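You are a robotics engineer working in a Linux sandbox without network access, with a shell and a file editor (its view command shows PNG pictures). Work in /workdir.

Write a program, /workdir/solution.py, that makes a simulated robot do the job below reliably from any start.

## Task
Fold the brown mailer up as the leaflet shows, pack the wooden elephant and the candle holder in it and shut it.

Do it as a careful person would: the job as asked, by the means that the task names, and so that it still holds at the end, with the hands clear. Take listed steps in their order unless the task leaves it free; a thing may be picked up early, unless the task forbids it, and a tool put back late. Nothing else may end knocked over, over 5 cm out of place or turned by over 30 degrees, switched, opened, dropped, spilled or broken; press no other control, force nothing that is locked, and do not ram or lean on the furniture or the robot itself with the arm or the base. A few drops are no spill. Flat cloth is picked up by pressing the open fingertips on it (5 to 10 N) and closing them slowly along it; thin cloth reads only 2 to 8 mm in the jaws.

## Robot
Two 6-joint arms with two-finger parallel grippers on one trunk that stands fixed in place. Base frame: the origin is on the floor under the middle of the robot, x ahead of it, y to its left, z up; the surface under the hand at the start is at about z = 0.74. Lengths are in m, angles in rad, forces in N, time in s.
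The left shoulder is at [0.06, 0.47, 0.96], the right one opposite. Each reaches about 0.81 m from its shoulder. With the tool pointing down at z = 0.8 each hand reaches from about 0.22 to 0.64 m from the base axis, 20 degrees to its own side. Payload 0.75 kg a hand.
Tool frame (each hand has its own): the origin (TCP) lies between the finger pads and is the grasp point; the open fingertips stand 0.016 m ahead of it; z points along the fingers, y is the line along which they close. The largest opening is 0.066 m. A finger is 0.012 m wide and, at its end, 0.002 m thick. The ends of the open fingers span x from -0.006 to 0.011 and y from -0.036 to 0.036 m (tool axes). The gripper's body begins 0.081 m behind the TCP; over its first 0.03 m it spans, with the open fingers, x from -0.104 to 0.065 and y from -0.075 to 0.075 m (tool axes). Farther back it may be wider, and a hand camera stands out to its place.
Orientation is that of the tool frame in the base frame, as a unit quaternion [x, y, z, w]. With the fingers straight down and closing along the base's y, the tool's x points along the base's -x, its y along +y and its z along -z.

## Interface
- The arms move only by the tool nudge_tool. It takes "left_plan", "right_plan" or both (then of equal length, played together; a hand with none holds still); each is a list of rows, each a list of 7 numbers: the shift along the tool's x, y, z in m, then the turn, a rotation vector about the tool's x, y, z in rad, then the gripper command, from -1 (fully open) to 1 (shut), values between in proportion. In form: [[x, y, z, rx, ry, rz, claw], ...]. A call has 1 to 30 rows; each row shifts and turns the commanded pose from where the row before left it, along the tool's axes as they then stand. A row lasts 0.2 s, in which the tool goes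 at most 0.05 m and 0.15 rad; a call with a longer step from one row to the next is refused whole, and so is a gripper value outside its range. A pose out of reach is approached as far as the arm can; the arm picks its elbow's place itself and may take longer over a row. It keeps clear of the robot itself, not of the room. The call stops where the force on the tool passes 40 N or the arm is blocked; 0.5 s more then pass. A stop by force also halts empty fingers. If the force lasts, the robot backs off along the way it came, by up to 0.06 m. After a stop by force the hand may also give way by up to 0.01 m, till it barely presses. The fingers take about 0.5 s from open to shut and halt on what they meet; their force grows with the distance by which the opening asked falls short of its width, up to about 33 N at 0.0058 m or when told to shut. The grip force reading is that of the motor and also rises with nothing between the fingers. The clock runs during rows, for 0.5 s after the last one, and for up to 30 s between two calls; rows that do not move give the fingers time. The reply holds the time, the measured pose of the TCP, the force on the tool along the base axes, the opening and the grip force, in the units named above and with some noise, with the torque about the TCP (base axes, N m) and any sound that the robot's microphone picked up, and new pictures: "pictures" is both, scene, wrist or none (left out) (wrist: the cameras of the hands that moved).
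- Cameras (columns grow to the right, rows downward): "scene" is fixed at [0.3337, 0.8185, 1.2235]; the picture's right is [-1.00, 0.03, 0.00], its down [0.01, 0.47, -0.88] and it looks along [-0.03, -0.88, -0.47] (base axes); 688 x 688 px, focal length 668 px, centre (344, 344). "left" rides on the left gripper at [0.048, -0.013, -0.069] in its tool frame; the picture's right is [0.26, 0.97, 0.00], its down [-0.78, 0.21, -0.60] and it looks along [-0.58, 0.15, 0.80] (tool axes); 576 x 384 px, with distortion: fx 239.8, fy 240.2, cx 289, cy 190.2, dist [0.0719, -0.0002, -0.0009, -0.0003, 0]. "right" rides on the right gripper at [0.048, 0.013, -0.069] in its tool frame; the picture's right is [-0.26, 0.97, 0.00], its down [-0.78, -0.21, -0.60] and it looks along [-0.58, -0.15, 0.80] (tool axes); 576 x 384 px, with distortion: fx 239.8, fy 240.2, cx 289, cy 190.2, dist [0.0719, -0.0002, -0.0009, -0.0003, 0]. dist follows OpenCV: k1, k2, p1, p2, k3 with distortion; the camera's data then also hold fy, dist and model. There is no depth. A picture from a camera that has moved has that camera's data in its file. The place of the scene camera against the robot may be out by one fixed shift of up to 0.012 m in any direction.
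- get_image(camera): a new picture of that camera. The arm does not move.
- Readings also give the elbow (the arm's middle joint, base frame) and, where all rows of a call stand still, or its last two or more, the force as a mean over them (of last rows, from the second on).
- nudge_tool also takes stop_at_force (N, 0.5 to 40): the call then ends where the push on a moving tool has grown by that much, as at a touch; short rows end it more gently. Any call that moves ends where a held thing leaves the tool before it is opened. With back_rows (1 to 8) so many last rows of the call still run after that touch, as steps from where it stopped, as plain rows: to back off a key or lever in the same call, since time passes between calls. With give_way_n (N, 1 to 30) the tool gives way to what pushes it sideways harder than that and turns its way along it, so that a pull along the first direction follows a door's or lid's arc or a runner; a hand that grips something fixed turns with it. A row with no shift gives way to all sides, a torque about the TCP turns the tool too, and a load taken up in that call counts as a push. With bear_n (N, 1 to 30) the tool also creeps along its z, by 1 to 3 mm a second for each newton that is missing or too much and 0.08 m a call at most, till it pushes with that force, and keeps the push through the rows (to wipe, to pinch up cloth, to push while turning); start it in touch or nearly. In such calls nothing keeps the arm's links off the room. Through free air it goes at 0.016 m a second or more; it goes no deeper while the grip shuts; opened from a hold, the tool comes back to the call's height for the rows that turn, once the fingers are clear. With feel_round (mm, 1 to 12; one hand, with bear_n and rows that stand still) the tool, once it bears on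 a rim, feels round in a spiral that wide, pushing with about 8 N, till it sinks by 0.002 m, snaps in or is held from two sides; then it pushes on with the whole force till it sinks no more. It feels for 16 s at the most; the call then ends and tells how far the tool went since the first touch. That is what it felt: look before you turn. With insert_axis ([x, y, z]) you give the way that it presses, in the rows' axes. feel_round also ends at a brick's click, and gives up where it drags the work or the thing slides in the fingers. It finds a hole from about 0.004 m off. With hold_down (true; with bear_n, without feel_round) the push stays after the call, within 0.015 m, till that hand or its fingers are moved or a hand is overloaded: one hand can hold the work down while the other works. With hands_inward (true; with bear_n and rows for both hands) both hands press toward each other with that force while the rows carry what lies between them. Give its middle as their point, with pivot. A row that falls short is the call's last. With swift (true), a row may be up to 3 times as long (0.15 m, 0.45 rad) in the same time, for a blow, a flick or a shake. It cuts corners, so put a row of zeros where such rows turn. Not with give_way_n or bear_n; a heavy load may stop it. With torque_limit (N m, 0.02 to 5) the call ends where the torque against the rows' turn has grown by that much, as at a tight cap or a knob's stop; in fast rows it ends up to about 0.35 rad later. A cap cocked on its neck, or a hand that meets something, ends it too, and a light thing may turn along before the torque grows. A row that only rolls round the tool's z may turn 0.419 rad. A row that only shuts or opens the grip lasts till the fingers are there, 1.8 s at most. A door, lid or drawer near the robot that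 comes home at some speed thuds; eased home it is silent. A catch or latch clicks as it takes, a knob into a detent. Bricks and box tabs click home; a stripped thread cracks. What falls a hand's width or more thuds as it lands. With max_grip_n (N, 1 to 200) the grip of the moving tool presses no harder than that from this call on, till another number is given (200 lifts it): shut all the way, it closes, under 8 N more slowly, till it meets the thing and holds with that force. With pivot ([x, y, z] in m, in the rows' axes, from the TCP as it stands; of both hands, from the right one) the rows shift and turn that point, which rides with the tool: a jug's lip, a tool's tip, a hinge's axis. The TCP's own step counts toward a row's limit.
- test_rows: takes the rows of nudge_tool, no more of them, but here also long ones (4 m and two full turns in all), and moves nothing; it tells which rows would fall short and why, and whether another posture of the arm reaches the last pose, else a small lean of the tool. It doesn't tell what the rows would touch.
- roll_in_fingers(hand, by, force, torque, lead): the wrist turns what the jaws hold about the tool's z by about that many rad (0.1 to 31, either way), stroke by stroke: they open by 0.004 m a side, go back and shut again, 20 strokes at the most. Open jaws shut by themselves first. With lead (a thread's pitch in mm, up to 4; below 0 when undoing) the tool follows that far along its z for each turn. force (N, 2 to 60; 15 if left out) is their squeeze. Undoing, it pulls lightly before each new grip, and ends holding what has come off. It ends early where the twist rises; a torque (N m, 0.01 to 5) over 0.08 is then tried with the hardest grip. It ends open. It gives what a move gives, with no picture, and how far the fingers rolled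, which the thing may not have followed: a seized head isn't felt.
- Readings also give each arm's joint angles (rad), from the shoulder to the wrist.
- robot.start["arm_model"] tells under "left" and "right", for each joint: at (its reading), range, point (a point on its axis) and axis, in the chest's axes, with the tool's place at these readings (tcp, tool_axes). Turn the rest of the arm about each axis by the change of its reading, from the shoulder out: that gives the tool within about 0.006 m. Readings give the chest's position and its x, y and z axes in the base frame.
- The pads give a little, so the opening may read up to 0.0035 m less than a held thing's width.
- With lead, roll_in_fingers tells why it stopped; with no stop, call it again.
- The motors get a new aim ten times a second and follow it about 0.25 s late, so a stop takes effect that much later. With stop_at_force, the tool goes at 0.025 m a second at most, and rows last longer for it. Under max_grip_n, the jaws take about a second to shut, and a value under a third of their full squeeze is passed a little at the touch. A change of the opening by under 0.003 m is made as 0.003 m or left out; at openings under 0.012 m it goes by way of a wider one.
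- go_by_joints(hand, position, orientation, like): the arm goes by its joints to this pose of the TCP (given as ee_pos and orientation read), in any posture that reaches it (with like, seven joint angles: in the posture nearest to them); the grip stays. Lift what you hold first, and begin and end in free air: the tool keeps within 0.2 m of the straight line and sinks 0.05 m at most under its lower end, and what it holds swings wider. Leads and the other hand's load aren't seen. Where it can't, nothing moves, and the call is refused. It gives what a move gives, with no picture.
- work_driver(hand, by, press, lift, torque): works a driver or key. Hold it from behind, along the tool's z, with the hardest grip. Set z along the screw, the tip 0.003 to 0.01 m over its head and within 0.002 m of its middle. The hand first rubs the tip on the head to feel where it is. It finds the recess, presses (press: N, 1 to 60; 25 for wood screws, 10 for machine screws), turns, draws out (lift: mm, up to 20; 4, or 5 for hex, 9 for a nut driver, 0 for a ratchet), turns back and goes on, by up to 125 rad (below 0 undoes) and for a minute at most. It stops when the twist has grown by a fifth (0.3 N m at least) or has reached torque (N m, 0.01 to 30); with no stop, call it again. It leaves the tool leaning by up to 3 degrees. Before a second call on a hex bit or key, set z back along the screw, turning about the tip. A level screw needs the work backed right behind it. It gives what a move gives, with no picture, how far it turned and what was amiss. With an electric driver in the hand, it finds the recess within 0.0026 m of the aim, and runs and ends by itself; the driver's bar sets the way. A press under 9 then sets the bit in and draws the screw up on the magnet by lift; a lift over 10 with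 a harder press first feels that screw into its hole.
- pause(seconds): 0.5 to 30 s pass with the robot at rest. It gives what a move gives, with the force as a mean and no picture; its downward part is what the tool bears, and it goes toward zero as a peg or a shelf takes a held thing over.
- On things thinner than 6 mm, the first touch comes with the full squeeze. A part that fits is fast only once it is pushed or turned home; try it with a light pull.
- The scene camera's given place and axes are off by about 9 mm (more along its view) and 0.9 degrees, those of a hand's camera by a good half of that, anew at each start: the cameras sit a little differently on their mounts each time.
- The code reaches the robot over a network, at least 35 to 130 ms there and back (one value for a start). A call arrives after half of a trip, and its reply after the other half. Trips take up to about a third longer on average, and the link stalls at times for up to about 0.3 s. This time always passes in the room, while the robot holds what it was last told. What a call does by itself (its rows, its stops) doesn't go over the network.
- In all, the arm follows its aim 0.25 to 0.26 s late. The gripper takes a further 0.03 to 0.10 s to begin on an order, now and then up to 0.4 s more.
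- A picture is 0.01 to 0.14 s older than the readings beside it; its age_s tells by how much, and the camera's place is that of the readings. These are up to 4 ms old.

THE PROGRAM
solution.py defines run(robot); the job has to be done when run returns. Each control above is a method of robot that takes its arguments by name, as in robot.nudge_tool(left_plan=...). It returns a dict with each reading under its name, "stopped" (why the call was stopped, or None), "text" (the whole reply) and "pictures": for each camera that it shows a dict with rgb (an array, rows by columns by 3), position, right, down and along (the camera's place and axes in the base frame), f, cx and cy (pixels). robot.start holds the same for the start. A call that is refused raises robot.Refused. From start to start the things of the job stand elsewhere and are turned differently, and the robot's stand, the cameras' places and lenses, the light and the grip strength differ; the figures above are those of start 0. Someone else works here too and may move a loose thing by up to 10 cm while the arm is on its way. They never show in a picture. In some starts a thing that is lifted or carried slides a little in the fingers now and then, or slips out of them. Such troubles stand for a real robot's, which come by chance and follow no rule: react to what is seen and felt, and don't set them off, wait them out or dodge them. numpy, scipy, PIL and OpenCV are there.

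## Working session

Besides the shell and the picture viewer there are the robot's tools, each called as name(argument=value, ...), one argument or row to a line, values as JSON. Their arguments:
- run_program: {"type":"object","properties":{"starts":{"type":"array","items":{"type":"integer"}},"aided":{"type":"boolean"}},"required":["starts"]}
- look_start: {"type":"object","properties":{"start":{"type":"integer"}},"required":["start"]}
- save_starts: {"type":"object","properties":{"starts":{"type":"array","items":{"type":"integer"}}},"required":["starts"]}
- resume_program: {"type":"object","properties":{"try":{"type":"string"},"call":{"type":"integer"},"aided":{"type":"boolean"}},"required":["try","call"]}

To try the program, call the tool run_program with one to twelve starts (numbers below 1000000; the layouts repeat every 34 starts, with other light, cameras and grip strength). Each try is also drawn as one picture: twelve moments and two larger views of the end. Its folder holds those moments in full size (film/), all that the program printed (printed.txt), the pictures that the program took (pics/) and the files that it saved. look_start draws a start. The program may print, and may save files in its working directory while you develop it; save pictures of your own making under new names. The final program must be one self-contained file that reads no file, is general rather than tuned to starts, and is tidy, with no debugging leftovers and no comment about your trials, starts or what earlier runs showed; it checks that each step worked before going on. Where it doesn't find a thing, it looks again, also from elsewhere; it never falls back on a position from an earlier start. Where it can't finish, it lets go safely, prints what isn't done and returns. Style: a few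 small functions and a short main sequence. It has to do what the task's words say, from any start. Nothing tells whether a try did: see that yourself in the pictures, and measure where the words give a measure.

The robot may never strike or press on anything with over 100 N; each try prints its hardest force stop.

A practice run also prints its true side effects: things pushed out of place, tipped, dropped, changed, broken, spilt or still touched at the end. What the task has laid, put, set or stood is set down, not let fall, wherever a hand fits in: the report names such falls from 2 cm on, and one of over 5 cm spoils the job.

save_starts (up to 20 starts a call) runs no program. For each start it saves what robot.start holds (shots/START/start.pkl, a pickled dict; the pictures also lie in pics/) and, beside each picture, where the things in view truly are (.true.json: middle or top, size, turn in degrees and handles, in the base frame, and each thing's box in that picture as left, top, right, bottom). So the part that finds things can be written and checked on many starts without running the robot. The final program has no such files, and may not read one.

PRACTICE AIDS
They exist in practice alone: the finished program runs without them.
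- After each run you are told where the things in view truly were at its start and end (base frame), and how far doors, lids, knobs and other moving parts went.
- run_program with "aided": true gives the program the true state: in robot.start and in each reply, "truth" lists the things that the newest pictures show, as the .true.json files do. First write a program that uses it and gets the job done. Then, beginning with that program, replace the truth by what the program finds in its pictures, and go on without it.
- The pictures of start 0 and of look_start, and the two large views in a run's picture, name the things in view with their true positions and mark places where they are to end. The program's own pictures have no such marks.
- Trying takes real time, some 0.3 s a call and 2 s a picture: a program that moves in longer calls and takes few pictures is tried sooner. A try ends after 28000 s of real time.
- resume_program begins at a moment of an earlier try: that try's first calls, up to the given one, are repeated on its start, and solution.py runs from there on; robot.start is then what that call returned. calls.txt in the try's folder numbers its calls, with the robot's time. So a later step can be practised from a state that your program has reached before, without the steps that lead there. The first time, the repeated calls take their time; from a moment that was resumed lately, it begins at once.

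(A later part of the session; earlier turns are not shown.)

```bash
cd /workdir; sed -n 520,620p src/d_steps.py; cat src/a_rig.py
```

```text
# ---------------------------------------------------------------- the job

def ensure(g, what, done, action, expected=None):
    """Do the action, and look whether the hinges have moved as expected, until it has worked."""
    for _ in range(5):
        if done():
            return
        try:
            action()
        except Blocked as trouble:
            print(f'{what}: {trouble}')
            withdraw(g)
        look(g, expected)
    if not done():
        raise Unfinished(what)


def ensure_fold(g, what, action, least, expected):
    hinge = next(iter(expected))
    ensure(g, what, lambda: g.fold[hinge] >= least, action, expected)


def clear_table(g):
    def aside():
        seen[:] = search(g, thing)
        return abs(seen[0][1]) > 0.39

    seen = []
    for thing in THINGS:
        ensure(g, f'set the {thing.name} aside', aside, lambda: set_aside(g, thing, seen))


def raise_front_and_back(g):
    ensure_fold(g, 'raise the back wall', lambda: raise_back(g), 35, {BACK: 47, part(LEFT, WING): 20})
    ensure_fold(g, 'crease the back wall', lambda: crease_back(g), 78,
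                {BACK: 88, part(LEFT, BACK_EAR): -22, part(RIGHT, BACK_EAR): -22})
    ensure_fold(g, 'raise the front wall', lambda: raise_front(g), 42, {FRONT: 53, part(LEFT, FRONT_EAR): 25})


def fold_ears(g):
    for side in RIGHT, LEFT:
        for wall, kind in (BACK, BACK_EAR), (FRONT, FRONT_EAR):
            ear = part(side, kind)
            ensure_fold(g, f'fold the {ear} in', lambda: fold_ear(g, side, wall), 78, {ear: 92, BACK: 70})
    ensure_fold(g, 'stand the back wall upright', lambda: square_back(g), 84, {BACK: 88, part(LEFT, WING): 0})


def fold_side(g, side):
    """A side wall is done once it has been pressed home, both its tabs have clicked and it stays upright."""
    def latch():
        nonlocal pressed
        roll_side(g, side)
        pressed = True

    outer, top, inner = (part(side, kind) for kind in (OUTER, TOP, INNER))
    clicks, pressed = g.clicks, False
    ensure_fold(g, f'raise the {outer}', lambda: raise_side(g, side), 35, {outer: 50, top: 55})
    ensure(g, f'latch the {inner}', lambda: pressed and g.clicks >= clicks + 2 and g.fold[outer] > 70,
           latch, {outer: 90, top: 87, inner: 93})
    g.locked.update({FRONT: 89.5, BACK: 89.5, outer: 89.5, top: 88, inner: 92,
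                     part(side, FRONT_EAR): 90, part(side, BACK_EAR): 90})
    g.fold.update(g.locked)


def fold_sides(g):
    for side in NAME:
        fold_side(g, side)


def pack_things(g):
    for thing in THINGS:
        g.shots = []
        ensure(g, f'pack the {thing.name}', lambda: is_packed(g, thing), lambda: pack(g, thing))


def close_lid(g):
    ensure_fold(g, 'fold the right wing', lambda: fold_wing(g, RIGHT), 82, {part(RIGHT, WING): 90})
    ensure_fold(g, 'fold the tuck flap', lambda: fold_tuck(g), 50, {TUCK: 62, LID: 0})
    ensure_fold(g, 'fold the left wing', lambda: fold_wing(g, LEFT), 82, {part(LEFT, WING): 90})
    ensure_fold(g, 'shut the lid', lambda: shut(g), 82, {LID: 90, TUCK: 88})


def run(robot):
    g = Rig(robot)
    try:
        for stage in survey, clear_table, raise_front_and_back, fold_ears, fold_sides, pack_things, close_lid:
            stage(g)
        print('The mailer is folded, packed and shut.')
    except (Unfinished, Blocked) as trouble:
        withdraw(g)
        print(f'Not done: {trouble}, and all that follows it.')
"""Fold the mailer, pack the elephant and the candle holder, and shut it.

Places on the mailer are in its own frame, in mm: the origin lies under the middle of its floor, u points to the
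lid, v to the left, w up. Hinge angles are in degrees from flat. A side is 1 (left) or -1 (right); every move is
written for the left hand and mirrored for the right.
"""
import re
from collections import namedtuple
from contextlib import contextmanager, suppress
from copy import copy

import cv2
import numpy as np
from scipy.ndimage import map_coordinates
from scipy.spatial import ConvexHull
from scipy.spatial.transform import Rotation

LEFT, RIGHT = 1, -1
NAME = {LEFT: 'left', RIGHT: 'right'}
TABLE = 0.74
UP = np.array([0, 0, 1.])
OPEN = 66
rad = np.radians


class Blocked(Exception):
    """A move was stopped, or lies out of reach."""


class Unfinished(Exception):
    """A step of the job has failed for good."""


# ---------------------------------------------------------------- geometry

def cos(degrees):
    return np.cos(rad(degrees))


def sin(degrees):
    return np.sin(rad(degrees))


def ry(a):
    c, s = np.cos(a), np.sin(a)
    return np.array([[c, 0, s], [0, 1, 0], [-s, 0, c]])


def rz(a):
    c, s = np.cos(a), np.sin(a)
    return np.array([[c, -s, 0], [s, c, 0], [0, 0, 1]])


def turn_by(vector):
    return cv2.Rodrigues(np.asarray(vector, float))[0]


def turn_of(R):
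    return Rotation.from_matrix(R).as_rotvec()


def wrap(a):
    return (a + np.pi) % (2 * np.pi) - np.pi


def lean(heading, tilt, roll=0):
    """The tool pointing down, its tip swung by tilt toward the heading; at roll 0 the jaws close across that."""
    return rz(rad(heading)) @ ry(np.pi - rad(tilt)) @ rz(rad(roll))


# ---------------------------------------------------------------- the arms

UPPER_ARM, ELBOW_BEND, FOREARM, HAND = 0.30585, 0.196, 0.3, 0.2
JOINT_RANGE = np.array([[-3.054, 3.054], [-1.815, 1.221], [0.035, 3.106],
                        [-3.054, 3.054], [-1.832, 2.199], [-3.054, 3.054]])
JOINT_STIFFNESS = np.array([100, 265, 265, 40, 70, 25.])
PARKED = np.array([0.55, -0.3, 1.95])

Way = namedtuple('Way', 'p R gap push')  # tool place (m), tool axes, opening (mm), force to exert (N)


def shoulder(side):
    return np.array([0.06, 0.47 * side, 0.96])


def chain(side, q):
    """Tool place, tool axes, and a point and an axis of each joint."""
    turret = rz(-side * q[0])
    elbow = shoulder(side) + turret @ ry(q[1] + ELBOW_BEND) @ UP * UPPER_ARM
    forearm = turret @ ry(q[1] + q[2])
    wrist = elbow + forearm @ UP * FOREARM
    fork = forearm @ rz(-side * q[3])
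    R = fork @ ry(q[4]) @ rz(-side * q[5])
    points = [shoulder(side), shoulder(side), elbow, elbow, wrist, wrist]
    axes = [-side * UP, turret[:, 1], turret[:, 1], -side * forearm[:, 2], fork[:, 1], -side * R[:, 2]]
    return wrist + R @ UP * HAND, R, np.array(points), np.array(axes)


def tool_pose(side, q):
    return chain(side, q)[:2]


def true_pose(side, q, seat):
    """The tool's pose on an arm whose shoulder is shifted and turned by seat."""
    (p, R), Q = tool_pose(side, q), turn_by(seat[3:])
    return shoulder(side) + seat[:3] + Q @ (p - shoulder(side)), Q @ R


def jacobian(side, q):
    p, _, points, axes = chain(side, q)
    return np.c_[np.cross(axes, p - points), axes].T


def postures(side, p, R):
    """Both sets of joint angles for a tool pose: the wrist bent one way, and the other."""
    w = p - R[:, 2] * HAND - shoulder(side)
    c = (w @ w - UPPER_ARM ** 2 - FOREARM ** 2) / (2 * UPPER_ARM * FOREARM)
    if abs(c) > 1:
        raise Blocked('out of reach')
    bend, heading = np.arccos(c), np.arctan2(w[1], w[0])
    upper = np.arctan2(np.hypot(w[0], w[1]), w[2]) - np.arctan2(FOREARM * np.sin(bend), UPPER_ARM + FOREARM * c)
    arm = [-side * heading, upper - ELBOW_BEND, bend + ELBOW_BEND]
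    M = (rz(heading) @ ry(upper + bend)).T @ R
    a, b = -side * np.arctan2(M[1, 2], M[0, 2]), -side * np.arctan2(M[2, 1], -M[2, 0])
    pitch = np.arccos(np.clip(M[2, 2], -1, 1))
    return np.r_[arm, a, pitch, b], np.r_[arm, wrap(a + np.pi), -pitch, wrap(b + np.pi)]


def follow(side, p, R, start):
    """Joint angles for a pose, near those given; the lean gives a little where the wrist is stretched straight."""
    exact = min(postures(side, p, R), key=lambda q: np.abs(q - start).sum())
    if abs(exact[4]) > 0.3 and abs(exact[3] - start[3]) < 0.6:
        return exact
    q, weight = np.r_[exact[:3], start[3:]], np.array([50, 50, 50, 1, 1, 1.])
    for _ in range(25):
        at, axes = tool_pose(side, q)
        J = jacobian(side, q) * weight[:, None]
        A, b = J.T @ J + 1e-3 * np.eye(6), J.T @ (np.r_[p - at, turn_of(R @ axes.T)] * weight)
        stay = max(0, 0.3 - abs(q[4])) ** 2
        A[3, 3] += stay
        b[3] += stay * (start[3] - q[3])
        change = np.linalg.solve(A, b)
        size = np.abs(change).max()
        if size < 1e-5:
            break
        q = q + change * min(1, 0.4 / size)
    return q


def posture(side, p, R, bend):
    """Joint angles for a pose, with the wrist bent as asked (1, -1) or else as little turned as can be."""
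    both = postures(side, p, R)
    if bend:
        return both[bend < 0]
    q = min(both, key=lambda q: abs(q[3]) + 0.7 * abs(q[5]))
    if abs(q[4]) > 0.3:
        return q
    return follow(side, p, R, np.r_[q[:3], 0, q[4] * np.cos(q[3]), wrap(q[3] + q[5])])


def joint_lead(q):
    """How far each joint's command has to lead it, against weight and friction, running down and running up."""
    _, R, _, axes = chain(RIGHT, q)
    hang = np.cross(UP, R[:, 2])
    fore = 3.7 * np.sin(q[1] + q[2])
    upper = 5.2 * np.sin(q[1] + ELBOW_BEND) + fore
    sag = np.array([0, 3.7 * upper, 1.8 * fore, 5.5 * hang @ axes[3], 5 * hang @ axes[4], 0])
    rub = np.array([2.8, 3 * abs(upper), 2.4 * abs(fore), 3.2, 3.5, 3.2])
    return (-sag - rub) / 1000, (rub - sag) / 1000


class Arm:
    """Where one arm is meant to be, and the commands that bring its soft joints there."""

    def __init__(self, side, reply):
        self.side, self.name = side, NAME[side]
        self.offset = np.zeros(6)  # true joint angles less the read ones
        self.seat = np.zeros(6)    # shift and turn of the shoulder on the trunk
        self.mount = np.zeros(6)   # shift and turn of the camera on the hand
        self.gap = OPEN
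        self.settle(reply)

    def read_pose(self, reply):
        return np.array(reply[self.name + '_ee_pos']), Rotation.from_quat(reply[self.name + '_orientation']).as_matrix()

    def read_joints(self, reply):
        return follow(self.side, *self.read_pose(reply), np.delete(reply[self.name + '_joint angles'], 2))

    def rebase(self, reply):
        """After a stop, the robot counts its rows from the pose that it reads."""
        q = self.read_joints(reply)
        self.told = self.read_pose(reply)
        p, R = tool_pose(self.side, q + np.mean(joint_lead(q), 0))
        self.bias = p - self.told[0], R @ self.told[1].T

    def settle(self, reply):
        """Take the arm's present place for its aim."""
        self.rebase(reply)
        self.q = self.read_joints(reply) + self.offset
        self.lead = np.mean(joint_lead(self.q), 0)
        self.way = self.here()

    def here(self):
        return Way(*true_pose(self.side, self.q, self.seat), self.gap, np.zeros(3))

    def unseated(self, p, R):
        """A true pose as the arm would have it if its shoulder sat where it should."""
        Q = turn_by(-self.seat[3:])
        return shoulder(self.side) + Q @ (p - self.seat[:3] - shoulder(self.side)), Q @ R

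    def posture(self, way, bend):
        return posture(self.side, *self.unseated(way.p, way.R), bend)

    def errors(self):
        return np.r_[self.offset, self.seat, self.mount]

    def recalibrate(self, errors):
        self.q = self.q + errors[:6] - self.offset
        self.offset, self.seat, self.mount = errors.reshape(3, 6)
        self.way = self.here()

    def command(self, q, push):
        """The joint command that brings the arm on to q and makes it push."""
        low, high = joint_lead(q)
        run = q - self.q
        self.lead = self.lead + np.clip(np.where(run > 0, high, low) - self.lead, -8 * abs(run), 8 * abs(run))
        self.q = q
        return q - self.offset + self.lead + jacobian(self.side, q)[:3].T @ push / JOINT_STIFFNESS

    def aim(self):
        return (*tool_pose(self.side, self.command(self.q, self.way.push)), self.gap)

    def rows_needed(self, way, step, turn):
        far, round_ = np.linalg.norm(way.p - self.way.p), np.linalg.norm(turn_of(self.way.R.T @ way.R))
        return int(np.ceil(max(1, far * 1000 / step, round_ / turn) - 1e-6))

    def aims(self, way, count):
        """The commanded poses along a straight line to the way."""
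        old, aims = self.way, []
        turn = turn_of(old.R.T @ way.R)
        for t in np.arange(1, count + 1) / count:
            q = follow(self.side, *self.unseated(old.p + t * (way.p - old.p), old.R @ turn_by(t * turn)), self.q)
            beyond = q - np.clip(q, *(JOINT_RANGE + [0.025, -0.025]).T + self.offset)
            if np.any(np.abs(beyond) > [0, 0, 0, 0, 0, 0.15]):  # the tool may do with a little less roll
                raise Blocked(f'a joint of the {self.name} arm is at its end')
            command = self.command(q - beyond, old.push + t * (way.push - old.push))
            aims.append((*tool_pose(self.side, command), old.gap + t * (way.gap - old.gap)))
        self.way = way
        return aims

    def row(self, p, R, gap):
        at, axes = self.told
        shift, turn = axes.T @ (p - self.bias[0] - at), turn_of(axes.T @ self.bias[1].T @ R)
        share = min(1, 0.0495 / (np.linalg.norm(shift) + 1e-9), 0.149 / (np.linalg.norm(turn) + 1e-9))
        self.told, self.gap = (at + axes @ shift * share, axes @ turn_by(turn * share)), gap
        return [*(shift * share).tolist(), *(turn * share).tolist(), float(np.clip(1 - 2 * gap / OPEN, -1, 1))]


class Rig:
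    """Both arms, and what is known of the mailer: its pose (x, y, yaw) and its hinge angles."""

    def __init__(self, robot):
        self.robot, self.reply = robot, robot.start
        self.arm = {side: Arm(side, robot.start) for side in NAME}
        self.box, self.fold = np.zeros(3), dict.fromkeys(list(PANELS)[1:], 0.)
        self.locked = {}  # the hinges that latched walls hold fast
        self.shots = []   # the newest pictures of it
        self.holder = 0   # the side whose hand holds the front wall
        self.clicks = 0   # clicks heard

    def call(self, tool, **arguments):
        reply = getattr(self.robot, tool)(**arguments)
        self.reply = {**self.reply, **reply}
        self.clicks += sum(line.count('click') for line in re.findall('heard:.*', reply['text']))
        return reply.get('stopped') or ''

    def wait(self, seconds):
        self.call('pause', seconds=seconds)

    def opening(self, side):
        return self.reply[NAME[side] + '_grip_width'] * 1000

    def lag(self, side):
        """How far (mm) the tool has stayed from its aim, along u, v and w."""
        arm = self.arm[side]
        miss = true_pose(side, arm.read_joints(self.reply) + arm.offset, arm.seat)[0] - arm.way.p
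        return 1000 * miss @ rz(self.box[2]) * [1, side, 1]

    def way(self, side, at, R, gap=0, finger=0, push=(0, 0, 0), tip=(2, 0, 16)):
        """The way that puts the tool's tip, or that of one finger (1, -1), at a place on the mailer."""
        mirror = np.diag([1, side, 1])
        frame = rz(self.box[2]) @ mirror
        tcp = np.array(at, float) - R @ (np.array(tip, float) + [0, finger * gap / 2, 0])
        return Way(np.r_[self.box[:2], TABLE] + frame @ tcp / 1000, frame @ R @ mirror, gap, frame @ np.array(push, float))

    def shifted(self, side, way, by, gap=None, push=(0, 0, 0)):
        frame = rz(self.box[2]) @ np.diag([1, side, 1])
        return Way(way.p + frame @ by / 1000, way.R, way.gap if gap is None else gap, frame @ push)

    def go(self, side, *ways, **options):
        self.move({side: ways}, **options)

    def braced(self, side, *ways, **options):
        """Push along the ways while the other hand, which holds the mailer, pushes back."""
        hold = self.arm[-side].way
        back = [hold._replace(push=hold.push * UP - 0.7 * way.push * [1, 1, 0]) for way in ways]
        self.move({side: ways, -side: back}, **options)

    def move(self, ways, step=30, turn=0.1, hold=1, **options):
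        """Lead each hand through its ways, at most step (mm) and turn (rad) a row, and rest for hold rows."""
        aims = {side: [] for side in ways}
        arms = {side: copy(arm) for side, arm in self.arm.items()}
        for targets in zip(*ways.values()):
            count = max(arms[side].rows_needed(way, step, turn) for side, way in zip(ways, targets))
            for side, way in zip(ways, targets):
                aims[side] += arms[side].aims(way, count)
        self.arm = arms
        self.play({side: poses + poses[-1:] * hold for side, poses in aims.items()}, **options)

    def play(self, aims, **options):
        while any(aims.values()):
            left = len(next(iter(aims.values())))
            plans = {NAME[s] + '_plan': [self.arm[s].row(*aim) for aim in poses[:30]] for s, poses in aims.items()}
            why, done = self.call('nudge_tool', **plans, **options), 30
            if 'left the tool' in why:
                done = int(re.search(r'row (\d+)', why).group(1)) - 1
                for side, arm in self.arm.items():
                    aims.setdefault(side, [arm.aim()] * left)
                    arm.rebase(self.reply)
            elif why:
                self.halt(why)
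            aims = {side: poses[done:] for side, poses in aims.items()}

    def halt(self, why):
        for arm in self.arm.values():
            arm.settle(self.reply)
        raise Blocked(why)

    def jump(self, side, q, splits=3):
        """Go by the joints, through free air."""
        arm = self.arm[side]
        before = arm.q, arm.lead
        command = arm.command(q, np.zeros(3))
        p, R = tool_pose(side, command)
        try:
            why = self.call('go_by_joints', hand=arm.name, position=p.tolist(), like=np.insert(command, 2, 0).tolist(),
                            orientation=Rotation.from_matrix(R).as_quat().tolist())
        except self.robot.Refused as refusal:
            arm.q, arm.lead = before
            if not splits:
                raise Blocked(str(refusal))
            self.jump(side, (arm.q + q) / 2, splits - 1)
            return self.jump(side, q, splits - 1)
        arm.told, arm.bias = (p, R), (np.zeros(3), np.eye(3))
        arm.way = arm.here()
        if why:
            self.halt(why)

    def park(self, *sides):
        for side in sides:
            if np.abs(self.arm[side].q[:3] - PARKED).max() > 0.06:
                self.jump(side, np.r_[PARKED, self.arm[side].q[3:]])

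    def travel(self, side, way, bend=0):
        """Go to a way over the parking place, where the wrist has room to turn."""
        q = self.arm[side].posture(way, bend)
        self.park(side)
        if np.abs(q[3:] - self.arm[side].q[3:]).max() > 0.3:
            self.jump(side, np.r_[PARKED, q[3:]])
        self.jump(side, q)
        self.grip(side, way.gap, hold=1)

    def grip(self, side, gap, hold=4, **options):
        if gap != self.arm[side].gap or options:
            self.go(side, self.arm[side].way._replace(gap=gap), hold=hold, **options)
```

```bash
cd /workdir; cat src/b_model.py src/c_vision.py; cat dev/hook.py; cat dev/extra.txt
```

```text
# ---------------------------------------------------------------- the mailer's shape

Panel = namedtuple('Panel', 'parent hinge out outline')  # a point of its hinge, and the direction away from that
FRONT, BACK, LID, TUCK = 'front wall', 'back wall', 'lid', 'tuck flap'
FRONT_EAR, BACK_EAR, OUTER, TOP, INNER, WING = 'front ear', 'back ear', 'outer wall', 'wall top', 'inner wall', 'lid wing'


def part(side, kind):
    return f'{NAME[side]} {kind}'


def cut_blank():
    """The panels of the flat blank, each after the one that it hangs on; outlines run clockwise."""
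    def whole(half):
        return np.array(half + [(u, -v) for u, v in half[::-1]], float)

    panels = {'floor': Panel(None, None, None, whole([(-59, 93.3), (59, 93.3)])),
              FRONT: Panel('floor', (-59, 0), (-1, 0), whole([(-111, 0), (-113, 7), (-120, 11), (-120, 90), (-59, 90)])),
              BACK: Panel('floor', (59, 0), (1, 0), whole([(59, 90), (120, 90)])),
              LID: Panel(BACK, (120, 0), (1, 0), whole([(120, 82), (234.6, 82)])),
              TUCK: Panel(LID, (234.6, 0), (1, 0), whole([(234.6, 77), (266, 77), (281.5, 72.5), (288, 62), (290, 52)]))}
    ear = [(62, 90), (62, 144), (101, 144), (116, 120), (118.5, 90)]
    wing = [(122.5, 82), (122.5, 86), (128.5, 100), (141, 114), (156, 126), (170, 133), (210, 133), (228, 82)]
    for side in NAME:
        for kind, parent, outline in (
                (FRONT_EAR, FRONT, [(-u, v) for u, v in ear[::-1]]), (BACK_EAR, BACK, ear), (WING, LID, wing),
                (OUTER, 'floor', [(-60, 93.3), (-60, 154.3), (60, 154.3), (60, 93.3)]),
                (TOP, part(side, OUTER), [(-58, 154.3), (-58, 161.1), (58, 161.1), (58, 154.3)]),
                (INNER, part(side, TOP), [(-57, 161.1), (-53, 220.5), (53, 220.5), (57, 161.1)])):
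            outline = np.array(outline[::side], float) * [1, side]
            panels[part(side, kind)] = Panel(parent, (0, outline[0, 1]), (0, side), outline)
    return panels


PANELS = cut_blank()


def folded(fold):
    """For each panel, the turn and shift that take it from the flat blank's middle plane to its place."""
    places = {'floor': (np.eye(3), 1.5 * UP)}
    for name, panel in list(PANELS.items())[1:]:
        R, t = places[panel.parent]
        hinge = np.array([*panel.hinge, 0.])
        Q = turn_by(np.array([panel.out[1], -panel.out[0], 0]) * rad(fold.get(name, 0)))
        places[name] = R @ Q, t + R @ (hinge - Q @ hinge)
    return places


def on_panel(fold, name, point):
    R, t = folded(fold)[name]
    return R @ point + t


# ---------------------------------------------------------------- pictures

class Shot:
    """A picture in which card is told from the table by its redness, with its camera's place and axes."""

    def __init__(self, g, side):
        arm, lens = g.arm[side], g.reply['pictures'][NAME[side]]
        p, R = arm.read_pose(g.reply)
        axes = Rotation.from_matrix(np.column_stack([lens[k] for k in ('right', 'down', 'along')])).as_matrix()
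        self.side, self.q, self.eye = side, arm.read_joints(g.reply), (R.T @ (lens['position'] - p), R.T @ axes)
        self.K = np.array([[lens['f'], 0, lens['cx'] - 0.5], [0, lens.get('fy', lens['f']), lens['cy'] - 0.5], [0, 0, 1]])
        self.mount_on(arm.errors())
        self.read(cv2.undistort(lens['rgb'], self.K, np.array(lens.get('dist', np.zeros(5)), float)))

    def mount_on(self, errors):
        offset, seat, mount = errors.reshape(3, 6)
        p, R = true_pose(self.side, self.q + offset, seat)
        self.C, self.R = p + R @ (self.eye[0] + mount[:3]), R @ turn_by(mount[3:]) @ self.eye[1]

    def read(self, rgb):
        log = np.log(cv2.GaussianBlur(rgb.astype('f4'), (0, 0), 0.8) + 4)
        pixels = np.dstack(np.mgrid[:rgb.shape[0], :rgb.shape[1]][::-1])
        x, y = np.moveaxis(self.cast(pixels, 0), 2, 0)
        self.on_table = (x > 0.1) & (x < 0.7) & (abs(y) < 0.7)
        middle = self.on_table & (x > 0.2) & (x < 0.52)
        middle = middle if middle.sum() > 2000 else np.ones_like(middle)
        self.light = log[..., 1] - np.percentile(log[..., 1][middle], 90)
        red = log[..., 0] - log[..., 1]
        counts, levels = np.histogram(red[middle & (self.light > -0.6) & (rgb[..., 0] < 240)], 100, (-0.15, 0.35))
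        counts = np.sqrt(np.convolve(counts, np.hanning(9), 'same'))
        self.red = red - levels[np.argmax(counts[:-14] + 0.75 * counts[14:])]
        self.teal = log[..., 1:].min(2) - log[..., 0] > 0.15
        excess = self.red - np.clip(0.025 - 0.058 * self.light, 0.035, 0.085)  # the table, too, is redder in the card's shade
        known = (self.light > np.where(excess > 0, -1.6, -0.85)) & ~self.teal
        known = cv2.morphologyEx(known.astype('u1'), cv2.MORPH_OPEN, np.ones((3, 3)))
        known = cv2.morphologyEx(known, cv2.MORPH_CLOSE, np.ones((5, 5)))
        self.known = cv2.erode(known, np.ones((5, 5)), borderValue=0)
        self.card = np.clip(excess / 0.025, -1, 1) * self.known
        self.small = cv2.resize(self.card.astype('f4'), None, fx=0.5, fy=0.5, interpolation=cv2.INTER_AREA)

    def project(self, points):
        seen = (points - self.C) @ self.R @ self.K.T
        return seen[..., :2] / np.maximum(seen[..., 2:], 0.02)

    def cast(self, pixels, height):
        """Where the rays of these pixels come down to that height (mm) over the table."""
        rays = (pixels - self.K[:2, 2]) / self.K.diagonal()[:2] @ self.R.T[:2] + self.R[:, 2]
        return self.C[:2] + rays[..., :2] * (TABLE + height / 1000 - self.C[2]) / np.minimum(rays[..., 2:], -1e-3)


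def sample(image, pixels):
    return map_coordinates(image, [pixels[..., 1], pixels[..., 0]], order=1, output=float)


def shoot(g, side):
    g.wait(0.5)
    g.call('get_image', camera=NAME[side])
    return Shot(g, side)


def shoot_from(g, side, *views):
    """Pictures of a hand's camera from these places (x, y, height in mm), with the tool's heading and tilt."""
    shots = []
    for x, y, height, heading, tilt in views:
        R = lean(heading * side, tilt)
        way = Way(np.array([x, y * side, height]) / 1000 + TABLE * UP + R @ [-0.048, 0, 0.069], R, OPEN, None)
        if shots:
            g.jump(side, g.arm[side].posture(way, 1))
        else:
            g.travel(side, way, 1)
        shots.append(shoot(g, side))
    g.park(side)
    return shots


# ---------------------------------------------------------------- fitting the mailer to pictures

HINGES = list(PANELS)[1:]
MOST = {LID: 93, part(LEFT, OUTER): 93, part(RIGHT, OUTER): 93}  # where other panels stop them
ARM_ERRORS = np.array([25, 15, 15, 40, 40, 40, 6, 6, 6, 15, 15, 0, 4, 4, 4, 7, 7, 7]) / 1000  # their likely sizes
SHOT_ERRORS = np.array([0.6, 0.6, 0.6, 2, 2, 2]) / 1000


def trace_rims():
    """Points along every panel's outline with their outward normals, and the half planes of each panel's hull."""
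    rims, hulls = [], np.tile([0, 0, -1e3], (len(PANELS), 12, 1))
    for i, panel in enumerate(PANELS.values()):
        for a, b in zip(panel.outline, np.roll(panel.outline, -1, 0)):
            length = np.linalg.norm(b - a)
            d = (b - a) / max(length, 1e-6)
            rims += [(*(a + d * t), -d[1], d[0], i) for t in np.arange(3, length - 2, 4)]
        planes = np.unique(ConvexHull(panel.outline).equations, axis=0)
        hulls[i, :len(planes)] = planes
    rims = np.array(rims)
    return np.c_[rims[:, :2], 0 * rims[:, 0]], np.c_[rims[:, 2:4], 0 * rims[:, 0]], rims[:, 4].astype(int), hulls


RIM, RIM_OUT, RIM_PANEL, HULLS = trace_rims()


def posed(box, places):
    """The axes and the origin of each panel in the base frame."""
    R, t = (np.array(x) for x in zip(*places.values()))
    return rz(box[2]) @ R, t @ rz(box[2]).T / 1000 + [box[0], box[1], TABLE]


def carried(pose, panel, points):
    return np.einsum('nij,nj->ni', pose[0][panel], points) / 1000 + pose[1][panel]


def edges(shot, pose, chosen=slice(None)):
    """The rim points that show: panel, place on it, pixel, outward direction there, and whether card lies behind."""
    R, t = pose
    panel, rim, out = RIM_PANEL[chosen], RIM[chosen], RIM_OUT[chosen]
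    eye = np.einsum('pji,pj->pi', R, shot.C - t) * 1000
    across = np.cross(np.cross(UP, out), eye[panel] - rim)
    across *= (np.sign((across * out).sum(1)) / (np.linalg.norm(across, axis=1) + 1e-9))[:, None]
    rim = rim + 1.5 * np.sign(across[:, 2:]) * UP
    beyond = carried(pose, panel, rim + 2.5 * across)
    rays = (beyond - shot.C) @ R * 1000
    share = -eye[:, 2:] / (rays[..., 2] + 1e-9)
    hits = eye[:, None, :2] + share[..., None] * rays[..., :2]
    hit = ((hits @ HULLS[..., :2].transpose(0, 2, 1) + HULLS[:, None, :, 2]).max(2) < 1) & (share > 0)
    depth = np.where(hit, (share - 1) * np.linalg.norm(rays[0], axis=1), np.inf).min(0)
    pixel = shot.project(carried(pose, panel, rim))
    normal = shot.project(beyond) - pixel
    normal /= np.linalg.norm(normal, axis=1, keepdims=True) + 1e-9
    shows = (depth > 10) & (sample(shot.known, pixel) > 0.5) & ((beyond - shot.C) @ shot.R[:, 2] > 0.03)
    return panel[shows], rim[shows], pixel[shows], normal[shows], np.isfinite(depth[shows])


def edge_strength(shot, pixel, normal, inner, steps):
    """How much each step (pixels) outward from each point looks like the card's edge, from 0 to about 1."""
    def profile(image, shift):
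        return sample(image, pixel[:, None] + (steps + shift)[:, None] * normal[:, None])

    shade = np.tanh(np.abs(profile(shot.light, -1) - profile(shot.light, 1)) / 0.25)
    colour = (profile(shot.card, -1.5) - profile(shot.card, 1.5)) / 2
    return np.where(inner[:, None], shade, colour) * (profile(shot.known, -2) * profile(shot.known, 2) > 0.9)


def cover(shots, pose):
    """Card pixels less table pixels within the mailer's outline."""
    corners = [np.c_[panel.outline, 0 * panel.outline[:, 0]] @ R.T / 1000 + t for panel, R, t in zip(PANELS.values(), *pose)]
    cuts, corners, total = np.cumsum([len(c) for c in corners])[:-1], np.vstack(corners), 0
    for shot in shots:
        mask = np.zeros(shot.small.shape, 'u1')
        for outline in np.split(((shot.project(corners) - 0.5) * 8).astype('i4'), cuts):
            cv2.fillPoly(mask, [outline], 1, shift=4)
        total += 4 * cv2.sumElems(cv2.copyTo(shot.small, mask))[0]
    return total


def match(shots, box, fold):
    pose = posed(box, folded(fold))
    total = cover(shots, pose)
    for shot in shots:
        _, _, pixel, normal, inner = edges(shot, pose)
        total += 10 * (edge_strength(shot, pixel, normal, inner, np.arange(-2, 2.1)).max(1) - 0.4).sum()
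    return total


def shift_to_fit(shots, box, fold, size):
    """Step the mailer's pose, in ever smaller steps from that size (m), to where it covers the most card."""
    places = folded(fold)
    best = cover(shots, posed(box, places))
    while size > 0.001:
        tries = box + np.vstack([np.eye(3), -np.eye(3)]) * size * [1, 1, 6]
        scores = [cover(shots, posed(b, places)) for b in tries]
        if max(scores) > best:
            box, best = tries[np.argmax(scores)], max(scores)
        else:
            size /= 2
    return box


def scan_table(shots, fold):
    """The mailer's pose, wherever it lies before the robot."""
    places = folded(fold)
    grid = np.mgrid[0.18:0.5:0.04, -0.24:0.25:0.04, -1:1.1:0.25].reshape(3, -1).T
    best = grid[np.argsort([cover(shots, posed(box, places)) for box in grid])[-5:]]
    return max((shift_to_fit(shots, box, fold, 0.02) for box in best), key=lambda box: cover(shots, posed(box, places)))


def scan_hinges(shots, box, fold, hinges, cost=1):
    """Swing each of these hinges in turn to where it matches best, at that cost for each degree."""
    fold = dict(fold)
    for span, step in (170, 6), (12, 2):
        box = shift_to_fit(shots, box, fold, 0.004)
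        for hinge in hinges:
            now = fold[hinge]
            tries = [a for a in now + np.arange(-span // step, span // step + 1) * step if -45 < a < MOST.get(hinge, 135)]
            fold[hinge] = max(tries, key=lambda a: match(shots, box, {**fold, hinge: a}) - cost * abs(a - now))
    return box, fold


def edge_errors(shot, state, reach, free):
    """How far (pixels) the edges lie from where the state puts them, weights for that, and its change with the state."""
    def pose_at(z):
        shot.mount_on(z[-18:])
        return posed(z[:3], folded(dict(zip(HINGES, z[3:]))))

    panel, rim, pixel, normal, inner = edges(shot, pose_at(state))
    steps = np.arange(-reach, reach + 0.01, 0.25)
    strength = edge_strength(shot, pixel, normal, inner, steps)
    strength = np.maximum(strength - 0.8 * strength.max(1, keepdims=True), 0) * (strength > 0.35)
    found = strength.any(1)
    strength *= np.abs(steps - steps[strength.argmax(1)][:, None]) < 3
    errors = strength @ steps / (strength.sum(1) + 1e-9)
    weights = found * np.where(inner, 0.1, 0.5) / (1 + (errors / max(1, reach / 3)) ** 2)
    slopes = np.zeros((len(pixel), len(state)))
    for i in np.flatnonzero(free):
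        pose = pose_at(state + 1e-5 * np.eye(len(state))[i])
        slopes[:, i] = ((shot.project(carried(pose, panel, rim)) - pixel) * normal).sum(1) / 1e-5
    pose_at(state)
    return errors, weights, slopes, (found & (abs(errors) < 2))[~inner]


def fit_edges(g, shots, hinge_slack, arm_slack=0, reaches=(10, 8, 6, 4, 3, 3)):
    """Fit pose, hinges and, if they are given slack, the arms' errors to the edges; gives the share of edges found."""
    x = np.r_[g.box, [g.fold[h] for h in HINGES], g.arm[LEFT].errors(), g.arm[RIGHT].errors(), np.zeros(6 * len(shots))]
    slack = np.r_[0.03, 0.03, 0.2, hinge_slack, np.tile(arm_slack * ARM_ERRORS, 2), np.tile(SHOT_ERRORS, len(shots))]
    unit, shared = np.eye(len(x)), 3 + len(HINGES)
    likely = np.r_[x[:shared], np.zeros(len(x) - shared)]
    for reach in reaches:
        A, b, found = unit.copy(), np.divide(likely - x, slack, out=0 * x, where=slack > 0), []
        for i, shot in enumerate(shots):
            own = np.vstack([unit[:shared], unit[shared + 18 * (shot.side == RIGHT):][:18]])
            own[-6:] += unit[shared + 36 + 6 * i:][:6]
            errors, weights, slopes, near = edge_errors(shot, own @ x, reach, own @ slack)
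            J = slopes @ own * slack
            A, b = A + J.T * weights @ J, b + J.T * weights @ errors
            found += near.tolist()
        x += slack * np.linalg.solve(A, b)
    g.box, g.fold = x[:3], dict(zip(HINGES, x[3:shared]))
    if arm_slack:
        for side, errors in zip(NAME, x[shared:shared + 36].reshape(2, 18)):
            g.arm[side].recalibrate(errors)
    return sum(found) / max(len(found), 60)


def fit_hinges(g, moved):
    return fit_edges(g, g.shots, [0 if hinge in g.locked else 10 if hinge in moved else 1.5 for hinge in HINGES])


def fit_expected(g, box, fold, expected):
    """Find the mailer near that pose, whether or not the hinges have moved as expected."""
    folds = [fold, {**fold, **expected}][:1 + bool(expected)]
    states = [scan_hinges(g.shots, box, fold, expected) for fold in folds]
    g.box, g.fold = max(states, key=lambda state: match(g.shots, *state))
    return fit_hinges(g, expected)


def fit_others(g, expected):
    """Find the flaps that have been moved unawares."""
    fold = g.fold
    flaps = [hinge for hinge in HINGES if hinge not in g.locked and (hinge in expected or not hinge.endswith((TOP, INNER)))]
    g.box, g.fold = scan_hinges(g.shots, g.box, fold, flaps, 3)
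    return fit_hinges(g, [hinge for hinge in flaps if hinge in expected or g.fold[hinge] != fold[hinge]])


def look(g, expected=None):
    """Update the mailer's pose and hinge angles from fresh pictures, and take more where they don't agree with it."""
    free, x = [side for side in NAME if side != g.holder], np.clip(1000 * g.box[0] + 15, 300, 390)
    beside, before = (x, 195, 290, -92, 3), (250, 150, 320, -48, 3)
    high, low = (300, 240, 400, -75, 8), (x - 30, 260, 170, -85, 22)
    expected = {hinge: angle for hinge, angle in (expected or {}).items() if hinge not in g.locked}
    box, fold, g.shots = g.box, g.fold, []
    first = (beside, low) if expected.get(LID, 0) > 80 else (beside, before)[:3 - len(free)]
    for views, enough in (first, 0.72), ((high, before), 0.6):
        for side in free:
            g.shots += shoot_from(g, side, *views)
        found = fit_expected(g, box, fold, expected)
        if found < 0.6:
            found = fit_expected(g, scan_table(g.shots[-3:], {**fold, **expected}), fold, expected)
        if found < 0.8:
            found = fit_others(g, expected)
        if found > enough:
            return
    raise Unfinished('find the mailer')


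def survey(g):
    """Find the flat blank, and learn from its outline how far each hand truly is from where it is read."""
    views = ((330, 110, 300, -95, 8), (330, 200, 290, -92, 3), (250, 150, 320, -48, 3), (290, 80, 230, -10, -20),
             (270, 60, 190, -50, -15), (300, 200, 170, -90, 30), (380, 60, 220, -130, 0), (290, 20, 170, -55, 10),
             (380, 170, 190, -125, 30), (290, 190, 190, -55, 32))
    g.park(LEFT, RIGHT)
    for _ in range(3):
        shots = shoot_from(g, LEFT, *views) + shoot_from(g, RIGHT, *views)
        g.box = shift_to_fit(shots, scan_table(shots[:2] + shots[len(views):][:2], g.fold), g.fold, 0.01)
        if fit_edges(g, shots, np.zeros(len(HINGES)), 1, (30, 25, 20, 15, 10, 6, 4, 3, 3)) > 0.75:
            return
        for arm in g.arm.values():
            arm.recalibrate(np.zeros(18))
    raise Unfinished('find the flat mailer')


# ---------------------------------------------------------------- finding the things to pack

# Size and width in the jaws (mm), the turn from the outline's main axis to the body's, and the place (v) in the mailer.
Thing = namedtuple('Thing', 'name size grip skew berth')
HOLDER = Thing('candle holder', (53, 53, 20), (45, 58), 0, -29)
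ELEPHANT = Thing('wooden elephant', (86, 52, 17), (18, 56), 12, 35)
THINGS = HOLDER, ELEPHANT


def sight(shot, thing, least=0.5):
    """The thing's middle and heading, if at least that share of it shows, by its colour, over the table."""
    colour = shot.teal & (shot.light > -2.2) if thing is HOLDER else (shot.red > 0.27) & (shot.light + shot.red > -1)
    mask = cv2.morphologyEx((colour & shot.on_table).astype('u1'), cv2.MORPH_OPEN, np.ones((2, 2)), anchor=(0, 0))
    count, labels = cv2.connectedComponents(cv2.dilate(mask, np.ones((7, 7))))
    sizes = np.bincount(labels[mask > 0], minlength=count)
    if sizes.max() < 40:
        return None
    points = shot.cast(np.argwhere((labels == sizes.argmax()) & colour)[:, ::-1], thing.size[2] / 2)
    longest = np.linalg.eigh(np.cov(points.T))[1][:, 1]
    heading = np.degrees(np.arctan2(longest[1], longest[0])) + thing.skew
    axes = rz(rad(heading))[:2, :2]
    low, high = (points @ axes).min(0), (points @ axes).max(0)
    if not least < np.prod((high - low) * 1000 / thing.size[:2]) < 2.2:
        return None
    return axes @ (low + high) / 2, heading


def search(g, thing):
    """Look over the table, beginning on the side where the thing belongs, until it shows."""
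    first = np.sign(thing.berth)
    for view in (340, 470, 380, -90, -12), (340, 220, 380, -90, -8), (380, 330, 380, 0, -28), (280, 100, 380, -30, -10):
        for side in first, -first:
            seen = side != g.holder and sight(shoot_from(g, side, view)[0], thing)
            if seen:
                return seen
    raise Unfinished(f'find the {thing.name}')


def is_packed(g, thing):
    sights = [seen[0] for seen in (sight(shot, thing, 0.2) for shot in g.shots) if seen]
    return any(np.all(np.abs((spot - g.box[:2]) @ rz(g.box[2])[:2, :2]) < [0.05, 0.075]) for spot in sights)

# ======== dev hooks
import pickle,sys,time,base64
np.set_printoptions(precision=4,suppress=True,linewidth=200)
OUT=open('out.txt','w');ALL=open('all.txt','w');LOG=[];DATA=[];T0=time.time()
def say(*a): _print(*a,file=OUT,flush=True);_print(*a,file=ALL,flush=True)
_print=print
def print(*a): say('>>',*a);_print(*a)
SHORT={'front wall':'F','back wall':'B','left front ear':'lfe','right front ear':'rfe','left back ear':'lbe','right back ear':'rbe','left outer wall':'lo','left wall top':'lt','left inner wall':'li','right outer wall':'ro','right wall top':'rt','right inner wall':'ri','lid':'lid','left lid wing':'lw','right lid wing':'rw','tuck flap':'tk'}
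CENTRE={'front wall':(-89.5,0),'back wall':(89.6,0),'lid':(177.4,0),'tuck flap':(261.8,0)}
for s_ in NAME:
    for k_,(u_,v_) in {'outer wall':(0,123.9),'wall top':(0,157.8),'inner wall':(0,191.1),'back ear':(88.3,116),'front ear':(-88.4,116),'lid wing':(178.4,104.4)}.items(): CENTRE[part(s_,k_)]=(u_,v_*s_)
def truth(r): return {t['name'].replace('brown mailer ',''):t for t in r.get('truth',[])}
def true_box(T,fold):
    A=[(0,0,0)] if 'brown mailer' in T else [];B=[T['brown mailer']['centre']] if A else []
    for k,c in CENTRE.items():
        ch=[k]
        while PANELS[ch[-1]].parent!='floor': ch.append(PANELS[ch[-1]].parent)
        if all(x in T for x in ch): A.append(on_panel(fold,k,(*c,0))/1000);B.append(T[k]['centre'])
    if len(A)<3: return np.array([*T['brown mailer']['centre'][:2],rad(T['brown mailer']['yaw']+90)])
    A=np.array(A)[:,:2]@[1,1j];B=np.array(B)[:,:2]@[1,1j];a=np.angle(((B-B.mean())*np.conj(A-A.mean())).sum());t=B.mean()-A.mean()*np.exp(1j*a);return np.array([t.real,t.imag,a])
def mine(g,p):
    x,y,a=g.warp;q=rz(a)[:2,:2]@(np.array(p[:2])-[.33,0])+[.33+x,y];return np.r_[q,p[2]+a] if len(p)>2 else q
_call=Rig.call
def call(g,tool,**kw):
    g.n=getattr(g,'n',0)+1;g.reply={k:v for k,v in g.reply.items() if k!='truth'}
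    f=sys._getframe(1)
    while f.f_code.co_filename!=call.__code__.co_filename or f.f_code.co_name in('play','move','go','braced','jump','park','travel','grip','wait','shoot','shoot_from','<lambda>'): f=f.f_back
    tag=f'{f.f_code.co_name}:{f.f_lineno}'
    try: why=_call(g,tool,**kw)
    except g.robot.Refused as e: _print(f'#{g.n} {tag} refused',str(e)[:100],file=ALL);raise
    r=g.reply;o=f'#{g.n} {tag}';big=0
    if tool=='get_image':
        g.seen=getattr(g,'seen',{});g.seen.update(truth(r))
    else:
        for s,a in g.arm.items():
            if a.name+'_plan' in kw:
                e=(true_pose(s,a.read_joints(r)+a.offset,a.seat)[0]-a.way.p)*1000;big=max(big,abs(e).max()*(len(kw[a.name+'_plan'])<30))
                o+=f" |{a.name[0]} e{e.round().astype(int)} F{np.round(r[a.name+'_wrist_force']).astype(int)} w{g.opening(s):.0f}"
        x=[l[:100] for l in r['text'].split('\n') if not l.startswith(('time','left_','right_','chest','left joints','right joints','stop'))]
        T=truth(r);now={SHORT[k]:round(T[k]['now']) for k in SHORT if k in T};old=getattr(g,'told',{});ch={k:v for k,v in now.items() if abs(v-old.get(k,0))>2};g.told=dict(old,**ch)
        o+=' '+why[:110]+' '.join(x)+' || '+' '.join(f'{k}={v}' for k,v in ch.items())
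        say(o) if why or x or big>12 else _print(o,file=ALL,flush=True)
    LOG.append(dict(n=g.n,tag=tag,time=r.get('time'),reply={k:v for k,v in r.items() if k not in('pictures','text')}))
    return why
Rig.call=call
def keep(g,what):
    if LOG: LOG[-1]['state']=pickle.dumps({k:({s:dict(a.__dict__,way=tuple(a.way)) for s,a in v.items()} if k=='arm' else v) for k,v in g.__dict__.items() if k not in('robot','reply','shots','taken')})
def foldline(f,old={}): return ' '.join(f'{SHORT[k]}={v:.0f}' for k,v in f.items() if abs(v-old.get(k,0))>2)
_run=run
def run(robot):
    try:
        if STATE:
            g=Rig(robot);d=pickle.loads(base64.b64decode(STATE))
            for s,a in d.pop('arm').items(): g.arm[s].__dict__.update(a,way=Way(*a['way']))
            g.__dict__.update(d);main(g)
        else: _run(robot)
    except Exception as e:
        import traceback; say(repr(e),[f.name+':'+str(f.lineno) for f in traceback.extract_tb(e.__traceback__)])
    say('real time %.0f'%(time.time()-T0),'sim',[r['time'] for r in LOG if r['time']][-1:]);pickle.dump(LOG,open('log.pkl','wb'));pickle.dump(DATA,open('data.pkl','wb'))
dev/vislog.py
```

```bash
cd /workdir; ls runs | tail -8; grep -h -E "near|real time" runs/082*/out.txt | cut -c1-260; cat dev/vislog.py; diff <(sed -n '/^def hold_front/,/^def let_go/p' src_077/d_steps.py) <(sed -n '/^def hold_front/,/^def let_go/p' src/d_steps.py); sed -n '/^def hold_front/,/^def let_go/p' runs/079_start31/solution.py
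```

```text
079_start29
079_start30
079_start31
079_start32
079_start33
080_start31
081_start31
082_start31
30 0 1 near w25.8 F51.3 t0 z-1 | 12 w12.5 F64.0 t2 z-0 | closed w3.5 F81.7 t1 z-1 | pressed 33.9 w3.5 F83.2 t0 z-0 |
30 0 -1 near w25.5 F53.1 t0 z2 | 12 w11.3 F65.5 t1 z1 | closed w3.8 F81.9 t0 z-2 | pressed 33.6 w4.1 F81.7 t0 z-1 |
30 0 1 near w25.5 F49.3 t0 z-3 | 12 w11.0 F67.9 t1 z-2 | closed w3.5 F81.4 t2 z-2 | pressed 30.9 w2.3 F86.9 t0 z0 |
30 0 -1 near w26.1 F51.3 t0 z-2 | 12 w11.6 F67.6 t0 z-2 | closed w3.5 F82.1 t0 z-4 | pressed 30.1 w2.3 F85.8 t0 z0 |
30 0 1 near w25.8 F51.9 t0 z-1 | 12 w12.5 F63.3 t2 z1 | closed w3.5 F81.5 t1 z-0 | pressed 34.6 w2.6 F84.4 t0 z0 |
30 0 -1 near w25.5 F53.0 t0 z-0 | 12 w12.2 F66.0 t1 z-2 | closed w3.2 F81.3 t2 z-0 | pressed 32.7 w3.5 F82.1 t0 z0 |
30 1 1 near w25.5 F53.1 t0 z0 | 14 w13.9 F59.2 t2 z-1 | soft w2.6 F84.3 t3 z5 | closed w2.3 F84.6 t3 z5 | pressed 38.4 w2.3 F87.7 t0 z0 |
30 1 -1 near w25.5 F53.1 t0 z-1 | 14 w13.0 F62.2 t2 z0 | soft w2.6 F83.1 t3 z3 | closed w2.3 F84.1 t3 z4 | pressed 37.1 w2.0 F88.1 t0 z-0 |
30 1 1 near w24.6 F53.1 t0 z-0 | 14 w13.9 F59.2 t2 z1 | soft w2.6 F84.7 t3 z4 | closed w2.3 F84.6 t3 z4 | pressed 38.2 w2.0 F88.4 t0 z0 |
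30 1 -1 near w25.8 F51.7 t0 z-1 | 14 w13.9 F59.0 t4 z3 | soft w2.9 F83.0 t3 z3 | closed w2.3 F84.3 t3 z4 | pressed 37.3 w2.3 F88.0 t0 z-0 |
30 1 1 near w25.5 F53.1 t0 z2 | 14 w15.7 F53.1 t1 z2 | soft w5.8 F70.4 t0 z5 | closed w3.5 F80.5 t0 z7 | pressed 46.9 w2.9 F86.1 t0 z0 |
30 1 -1 near w25.5 F53.1 t0 z0 | 14 w12.5 F63.8 t1 z-2 | soft w3.8 F78.6 t3 z3 | closed w2.3 F84.0 t3 z3 | pressed 36.8 w2.3 F87.8 t0 z-0 |
34 0 1 near w23.2 F53.1 t0 z-0 | 12 w11.3 F55.4 t1 z1 | closed w5.8 F69.7 t0 z3 | pressed 44.1 w5.8 F70.0 t0 z0 |
34 0 -1 near w23.2 F51.2 t0 z-2 | 12 w11.3 F64.5 t1 z-1 | closed w3.8 F80.9 t1 z-1 | pressed 38.6 w4.3 F80.1 t0 z-0 |
34 0 1 near w22.6 F51.4 t0 z-2 | 12 w11.6 F61.0 t2 z0 | closed w2.3 F85.8 t1 z1 | pressed 40.1 w2.3 F86.4 t0 z-0 |
34 0 -1 near w23.5 F53.1 t0 z1 | 12 w11.6 F61.5 t0 z-2 | closed w3.2 F83.1 t0 z-1 | pressed 40.6 w2.9 F83.8 t0 z0 |
real time 809 sim [1092.0]
_init=Shot.__init__;TAKEN=[]
def init(s,g,side):
    _init(s,g,side);lens=g.reply['pictures'][NAME.get(side,'scene')];d={k:v for k,v in s.__dict__.items() if k in('C','R','q','eye','side')};d['lens']={k:v for k,v in lens.items() if k!='rgb'};d['sum']=int(lens['rgb'][::16,::16].sum());TAKEN.append(d);s.d=d;s.g=g
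Shot.__init__=init
_survey,_look,_sight,_fit=survey,look,sight,fit_edges;Q=[]
def fit_edges(*a):
    Q.append(_fit(*a));return Q[-1]
def survey(g):
    g.seen=truth(g.reply);TAKEN.clear();Q.clear();g.warp=np.zeros(3)
    try: _survey(g)
    finally:
        T=dict(g.seen);DATA.append(dict(kind='survey',shots=list(TAKEN),T=T,n=g.n))
        if T: box0=true_box(T,g.fold);g.warp=np.r_[0,0,g.box[2]-box0[2]];g.warp[:2]=g.box[:2]-mine(g,box0)[:2]
        say('cal',np.round(Q,2),(g.box*[1000,1000,57.3]).round(1),'warp',(g.warp*[1000,1000,57.3]).round(1),*[np.degrees(g.arm[s].offset).round(1) for s in NAME]);keep(g,'cal')
def look(g,expected=None):
    g.seen={};TAKEN.clear();Q.clear();box,old=g.box,dict(g.fold)
    try: _look(g,expected)
    finally:
        T=dict(g.seen);w=expected or {};tf={**g.fold,**{k:T[k]['now'] for k in HINGES if k in T}}
        DATA.append(dict(kind='look',shots=list(TAKEN),T=T,n=g.n,watched=w,prior=(box,old),post=(g.box,dict(g.fold)),holder=g.holder))
        e=((g.box-mine(g,true_box(T,tf)))*[1000,1000,57.3]).round().astype(int) if 'brown mailer' in T else ''
        say(f'#{g.n} look','q'+','.join('%.0f'%(q*100) for q in Q),*(g.box*[1000,1000,57.3]).round().astype(int),f'E{e}' if len(e) and abs(e).max()>1 else '','tilt %d'%T['brown mailer']['tilt'] if T.get('brown mailer',{}).get('tilt',0)>1 else '',
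            *[f'{SHORT[k]}={v:.0f}'+(f'/{tf[k]:.0f}' if abs(v-tf[k])>2.5 else '') for k,v in g.fold.items() if abs(v-tf[k])>6 or k in w and(abs(v-old[k])>2 or k==next(iter(w)))]);keep(g,'look')
def sight(shot,thing,least=.5):
    r=_sight(shot,thing,least);g=shot.g;t=getattr(g,'seen',{}).get(thing.name);DATA.append(dict(kind='thing',name=thing.name,shots=[shot.d],T=dict(getattr(g,'seen',{})),n=g.n,least=least))
    e=None if r is None or not t else np.r_[(r[0]-mine(g,t['centre'][:2]))*1000,(thing is ELEPHANT)*((r[1]-t['yaw']+90)%180-90)].round()
    bad=least>.3 and (r is None or e is not None and abs(e).max()>6)
    (say if bad else lambda *a:_print(*a,file=ALL))(f'#{g.n} sight',thing.name[:6],shot.side,r and r[0].round(3),'err',e);return r
15,17c15,16
<     elif g.fold[FRONT] < 85:
<         g.go(side, way(w - 4, 14), hold=4)
<     else:
---
>         g.go(side, way(w, 0, -60), step=5, hold=5)
>     elif g.fold[FRONT] > 85:
19d17
<     g.go(side, way(w, 0, -60), step=5, hold=5)
22a21
>     g.go(side, way(w + 10), step=5, hold=3)  # off the table, the wall comes square in the jaws
24,25c23,28
<     g.go(side, way(w), way(w), way(w - 4), way(w - 8), step=10, turn=0.05, hold=2)
<     met = w - 8 + g.lag(side)[2]  # the wall may have crept up between the fingers
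---
>     g.go(side, way(w + 10), way(w + 4), step=10, turn=0.05)
>     for low in range(w - 4, 7, -4):
>         g.go(side, way(low), step=4, hold=2)
>         if g.lag(side)[2] > 2.5:
>             break
>     met = low + g.lag(side)[2]
def hold_front(g, side, v=60, w=30, x=0.385):
    """Take the front wall in one hand, stand it upright, bring the mailer to x and press it on the table there."""
    def way(w, gap=0, u=-59, force=0):
        return g.way(side, (u, v, w), lean(-90, 8, 180), gap, push=down(force))

    if g.holder != side or not lies_at(g, x, 3):
        if side * g.box[2] > 0.2:  # this wrist does not turn so far
            hold_front(g, -side, v, w, x)
        let_go(g)
        slope = np.clip(g.fold[FRONT], 35, 90)
        gap, u, back = (26, -59, 25) if slope > 80 else (OPEN, -59 - 32 * cos(slope) / sin(slope), 0)
        ensure(g, 'draw the mailer out', lambda: way(w, gap, u).p[0] - gap / 2000 > 0.205, lambda: draw_out(g))
        g.travel(side, way(110, gap, u - back))
        g.go(side, way(70, gap, u), way(max(12, w - 61 * (1 - sin(slope))), gap, u))
    elif g.fold[FRONT] < 85:
        g.go(side, way(w - 4, 14), hold=4)
    else:
        return
    g.go(side, way(w, 0, -60), step=5, hold=5)
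    g.holder, g.fold[FRONT] = side, 90
    if not 1 < g.opening(side) < 8:
        raise Blocked('the front wall is not in the fingers')
    g.box = np.array([x, 0, 0])
    g.go(side, way(w), way(w), way(w - 4), way(w - 8), step=10, turn=0.05, hold=2)
    met = w - 8 + g.lag(side)[2]  # the wall may have crept up between the fingers
    g.go(side, way(met + 2, force=6), way(met, force=9))
    look(g, {FRONT: 88})


def let_go(g):
```

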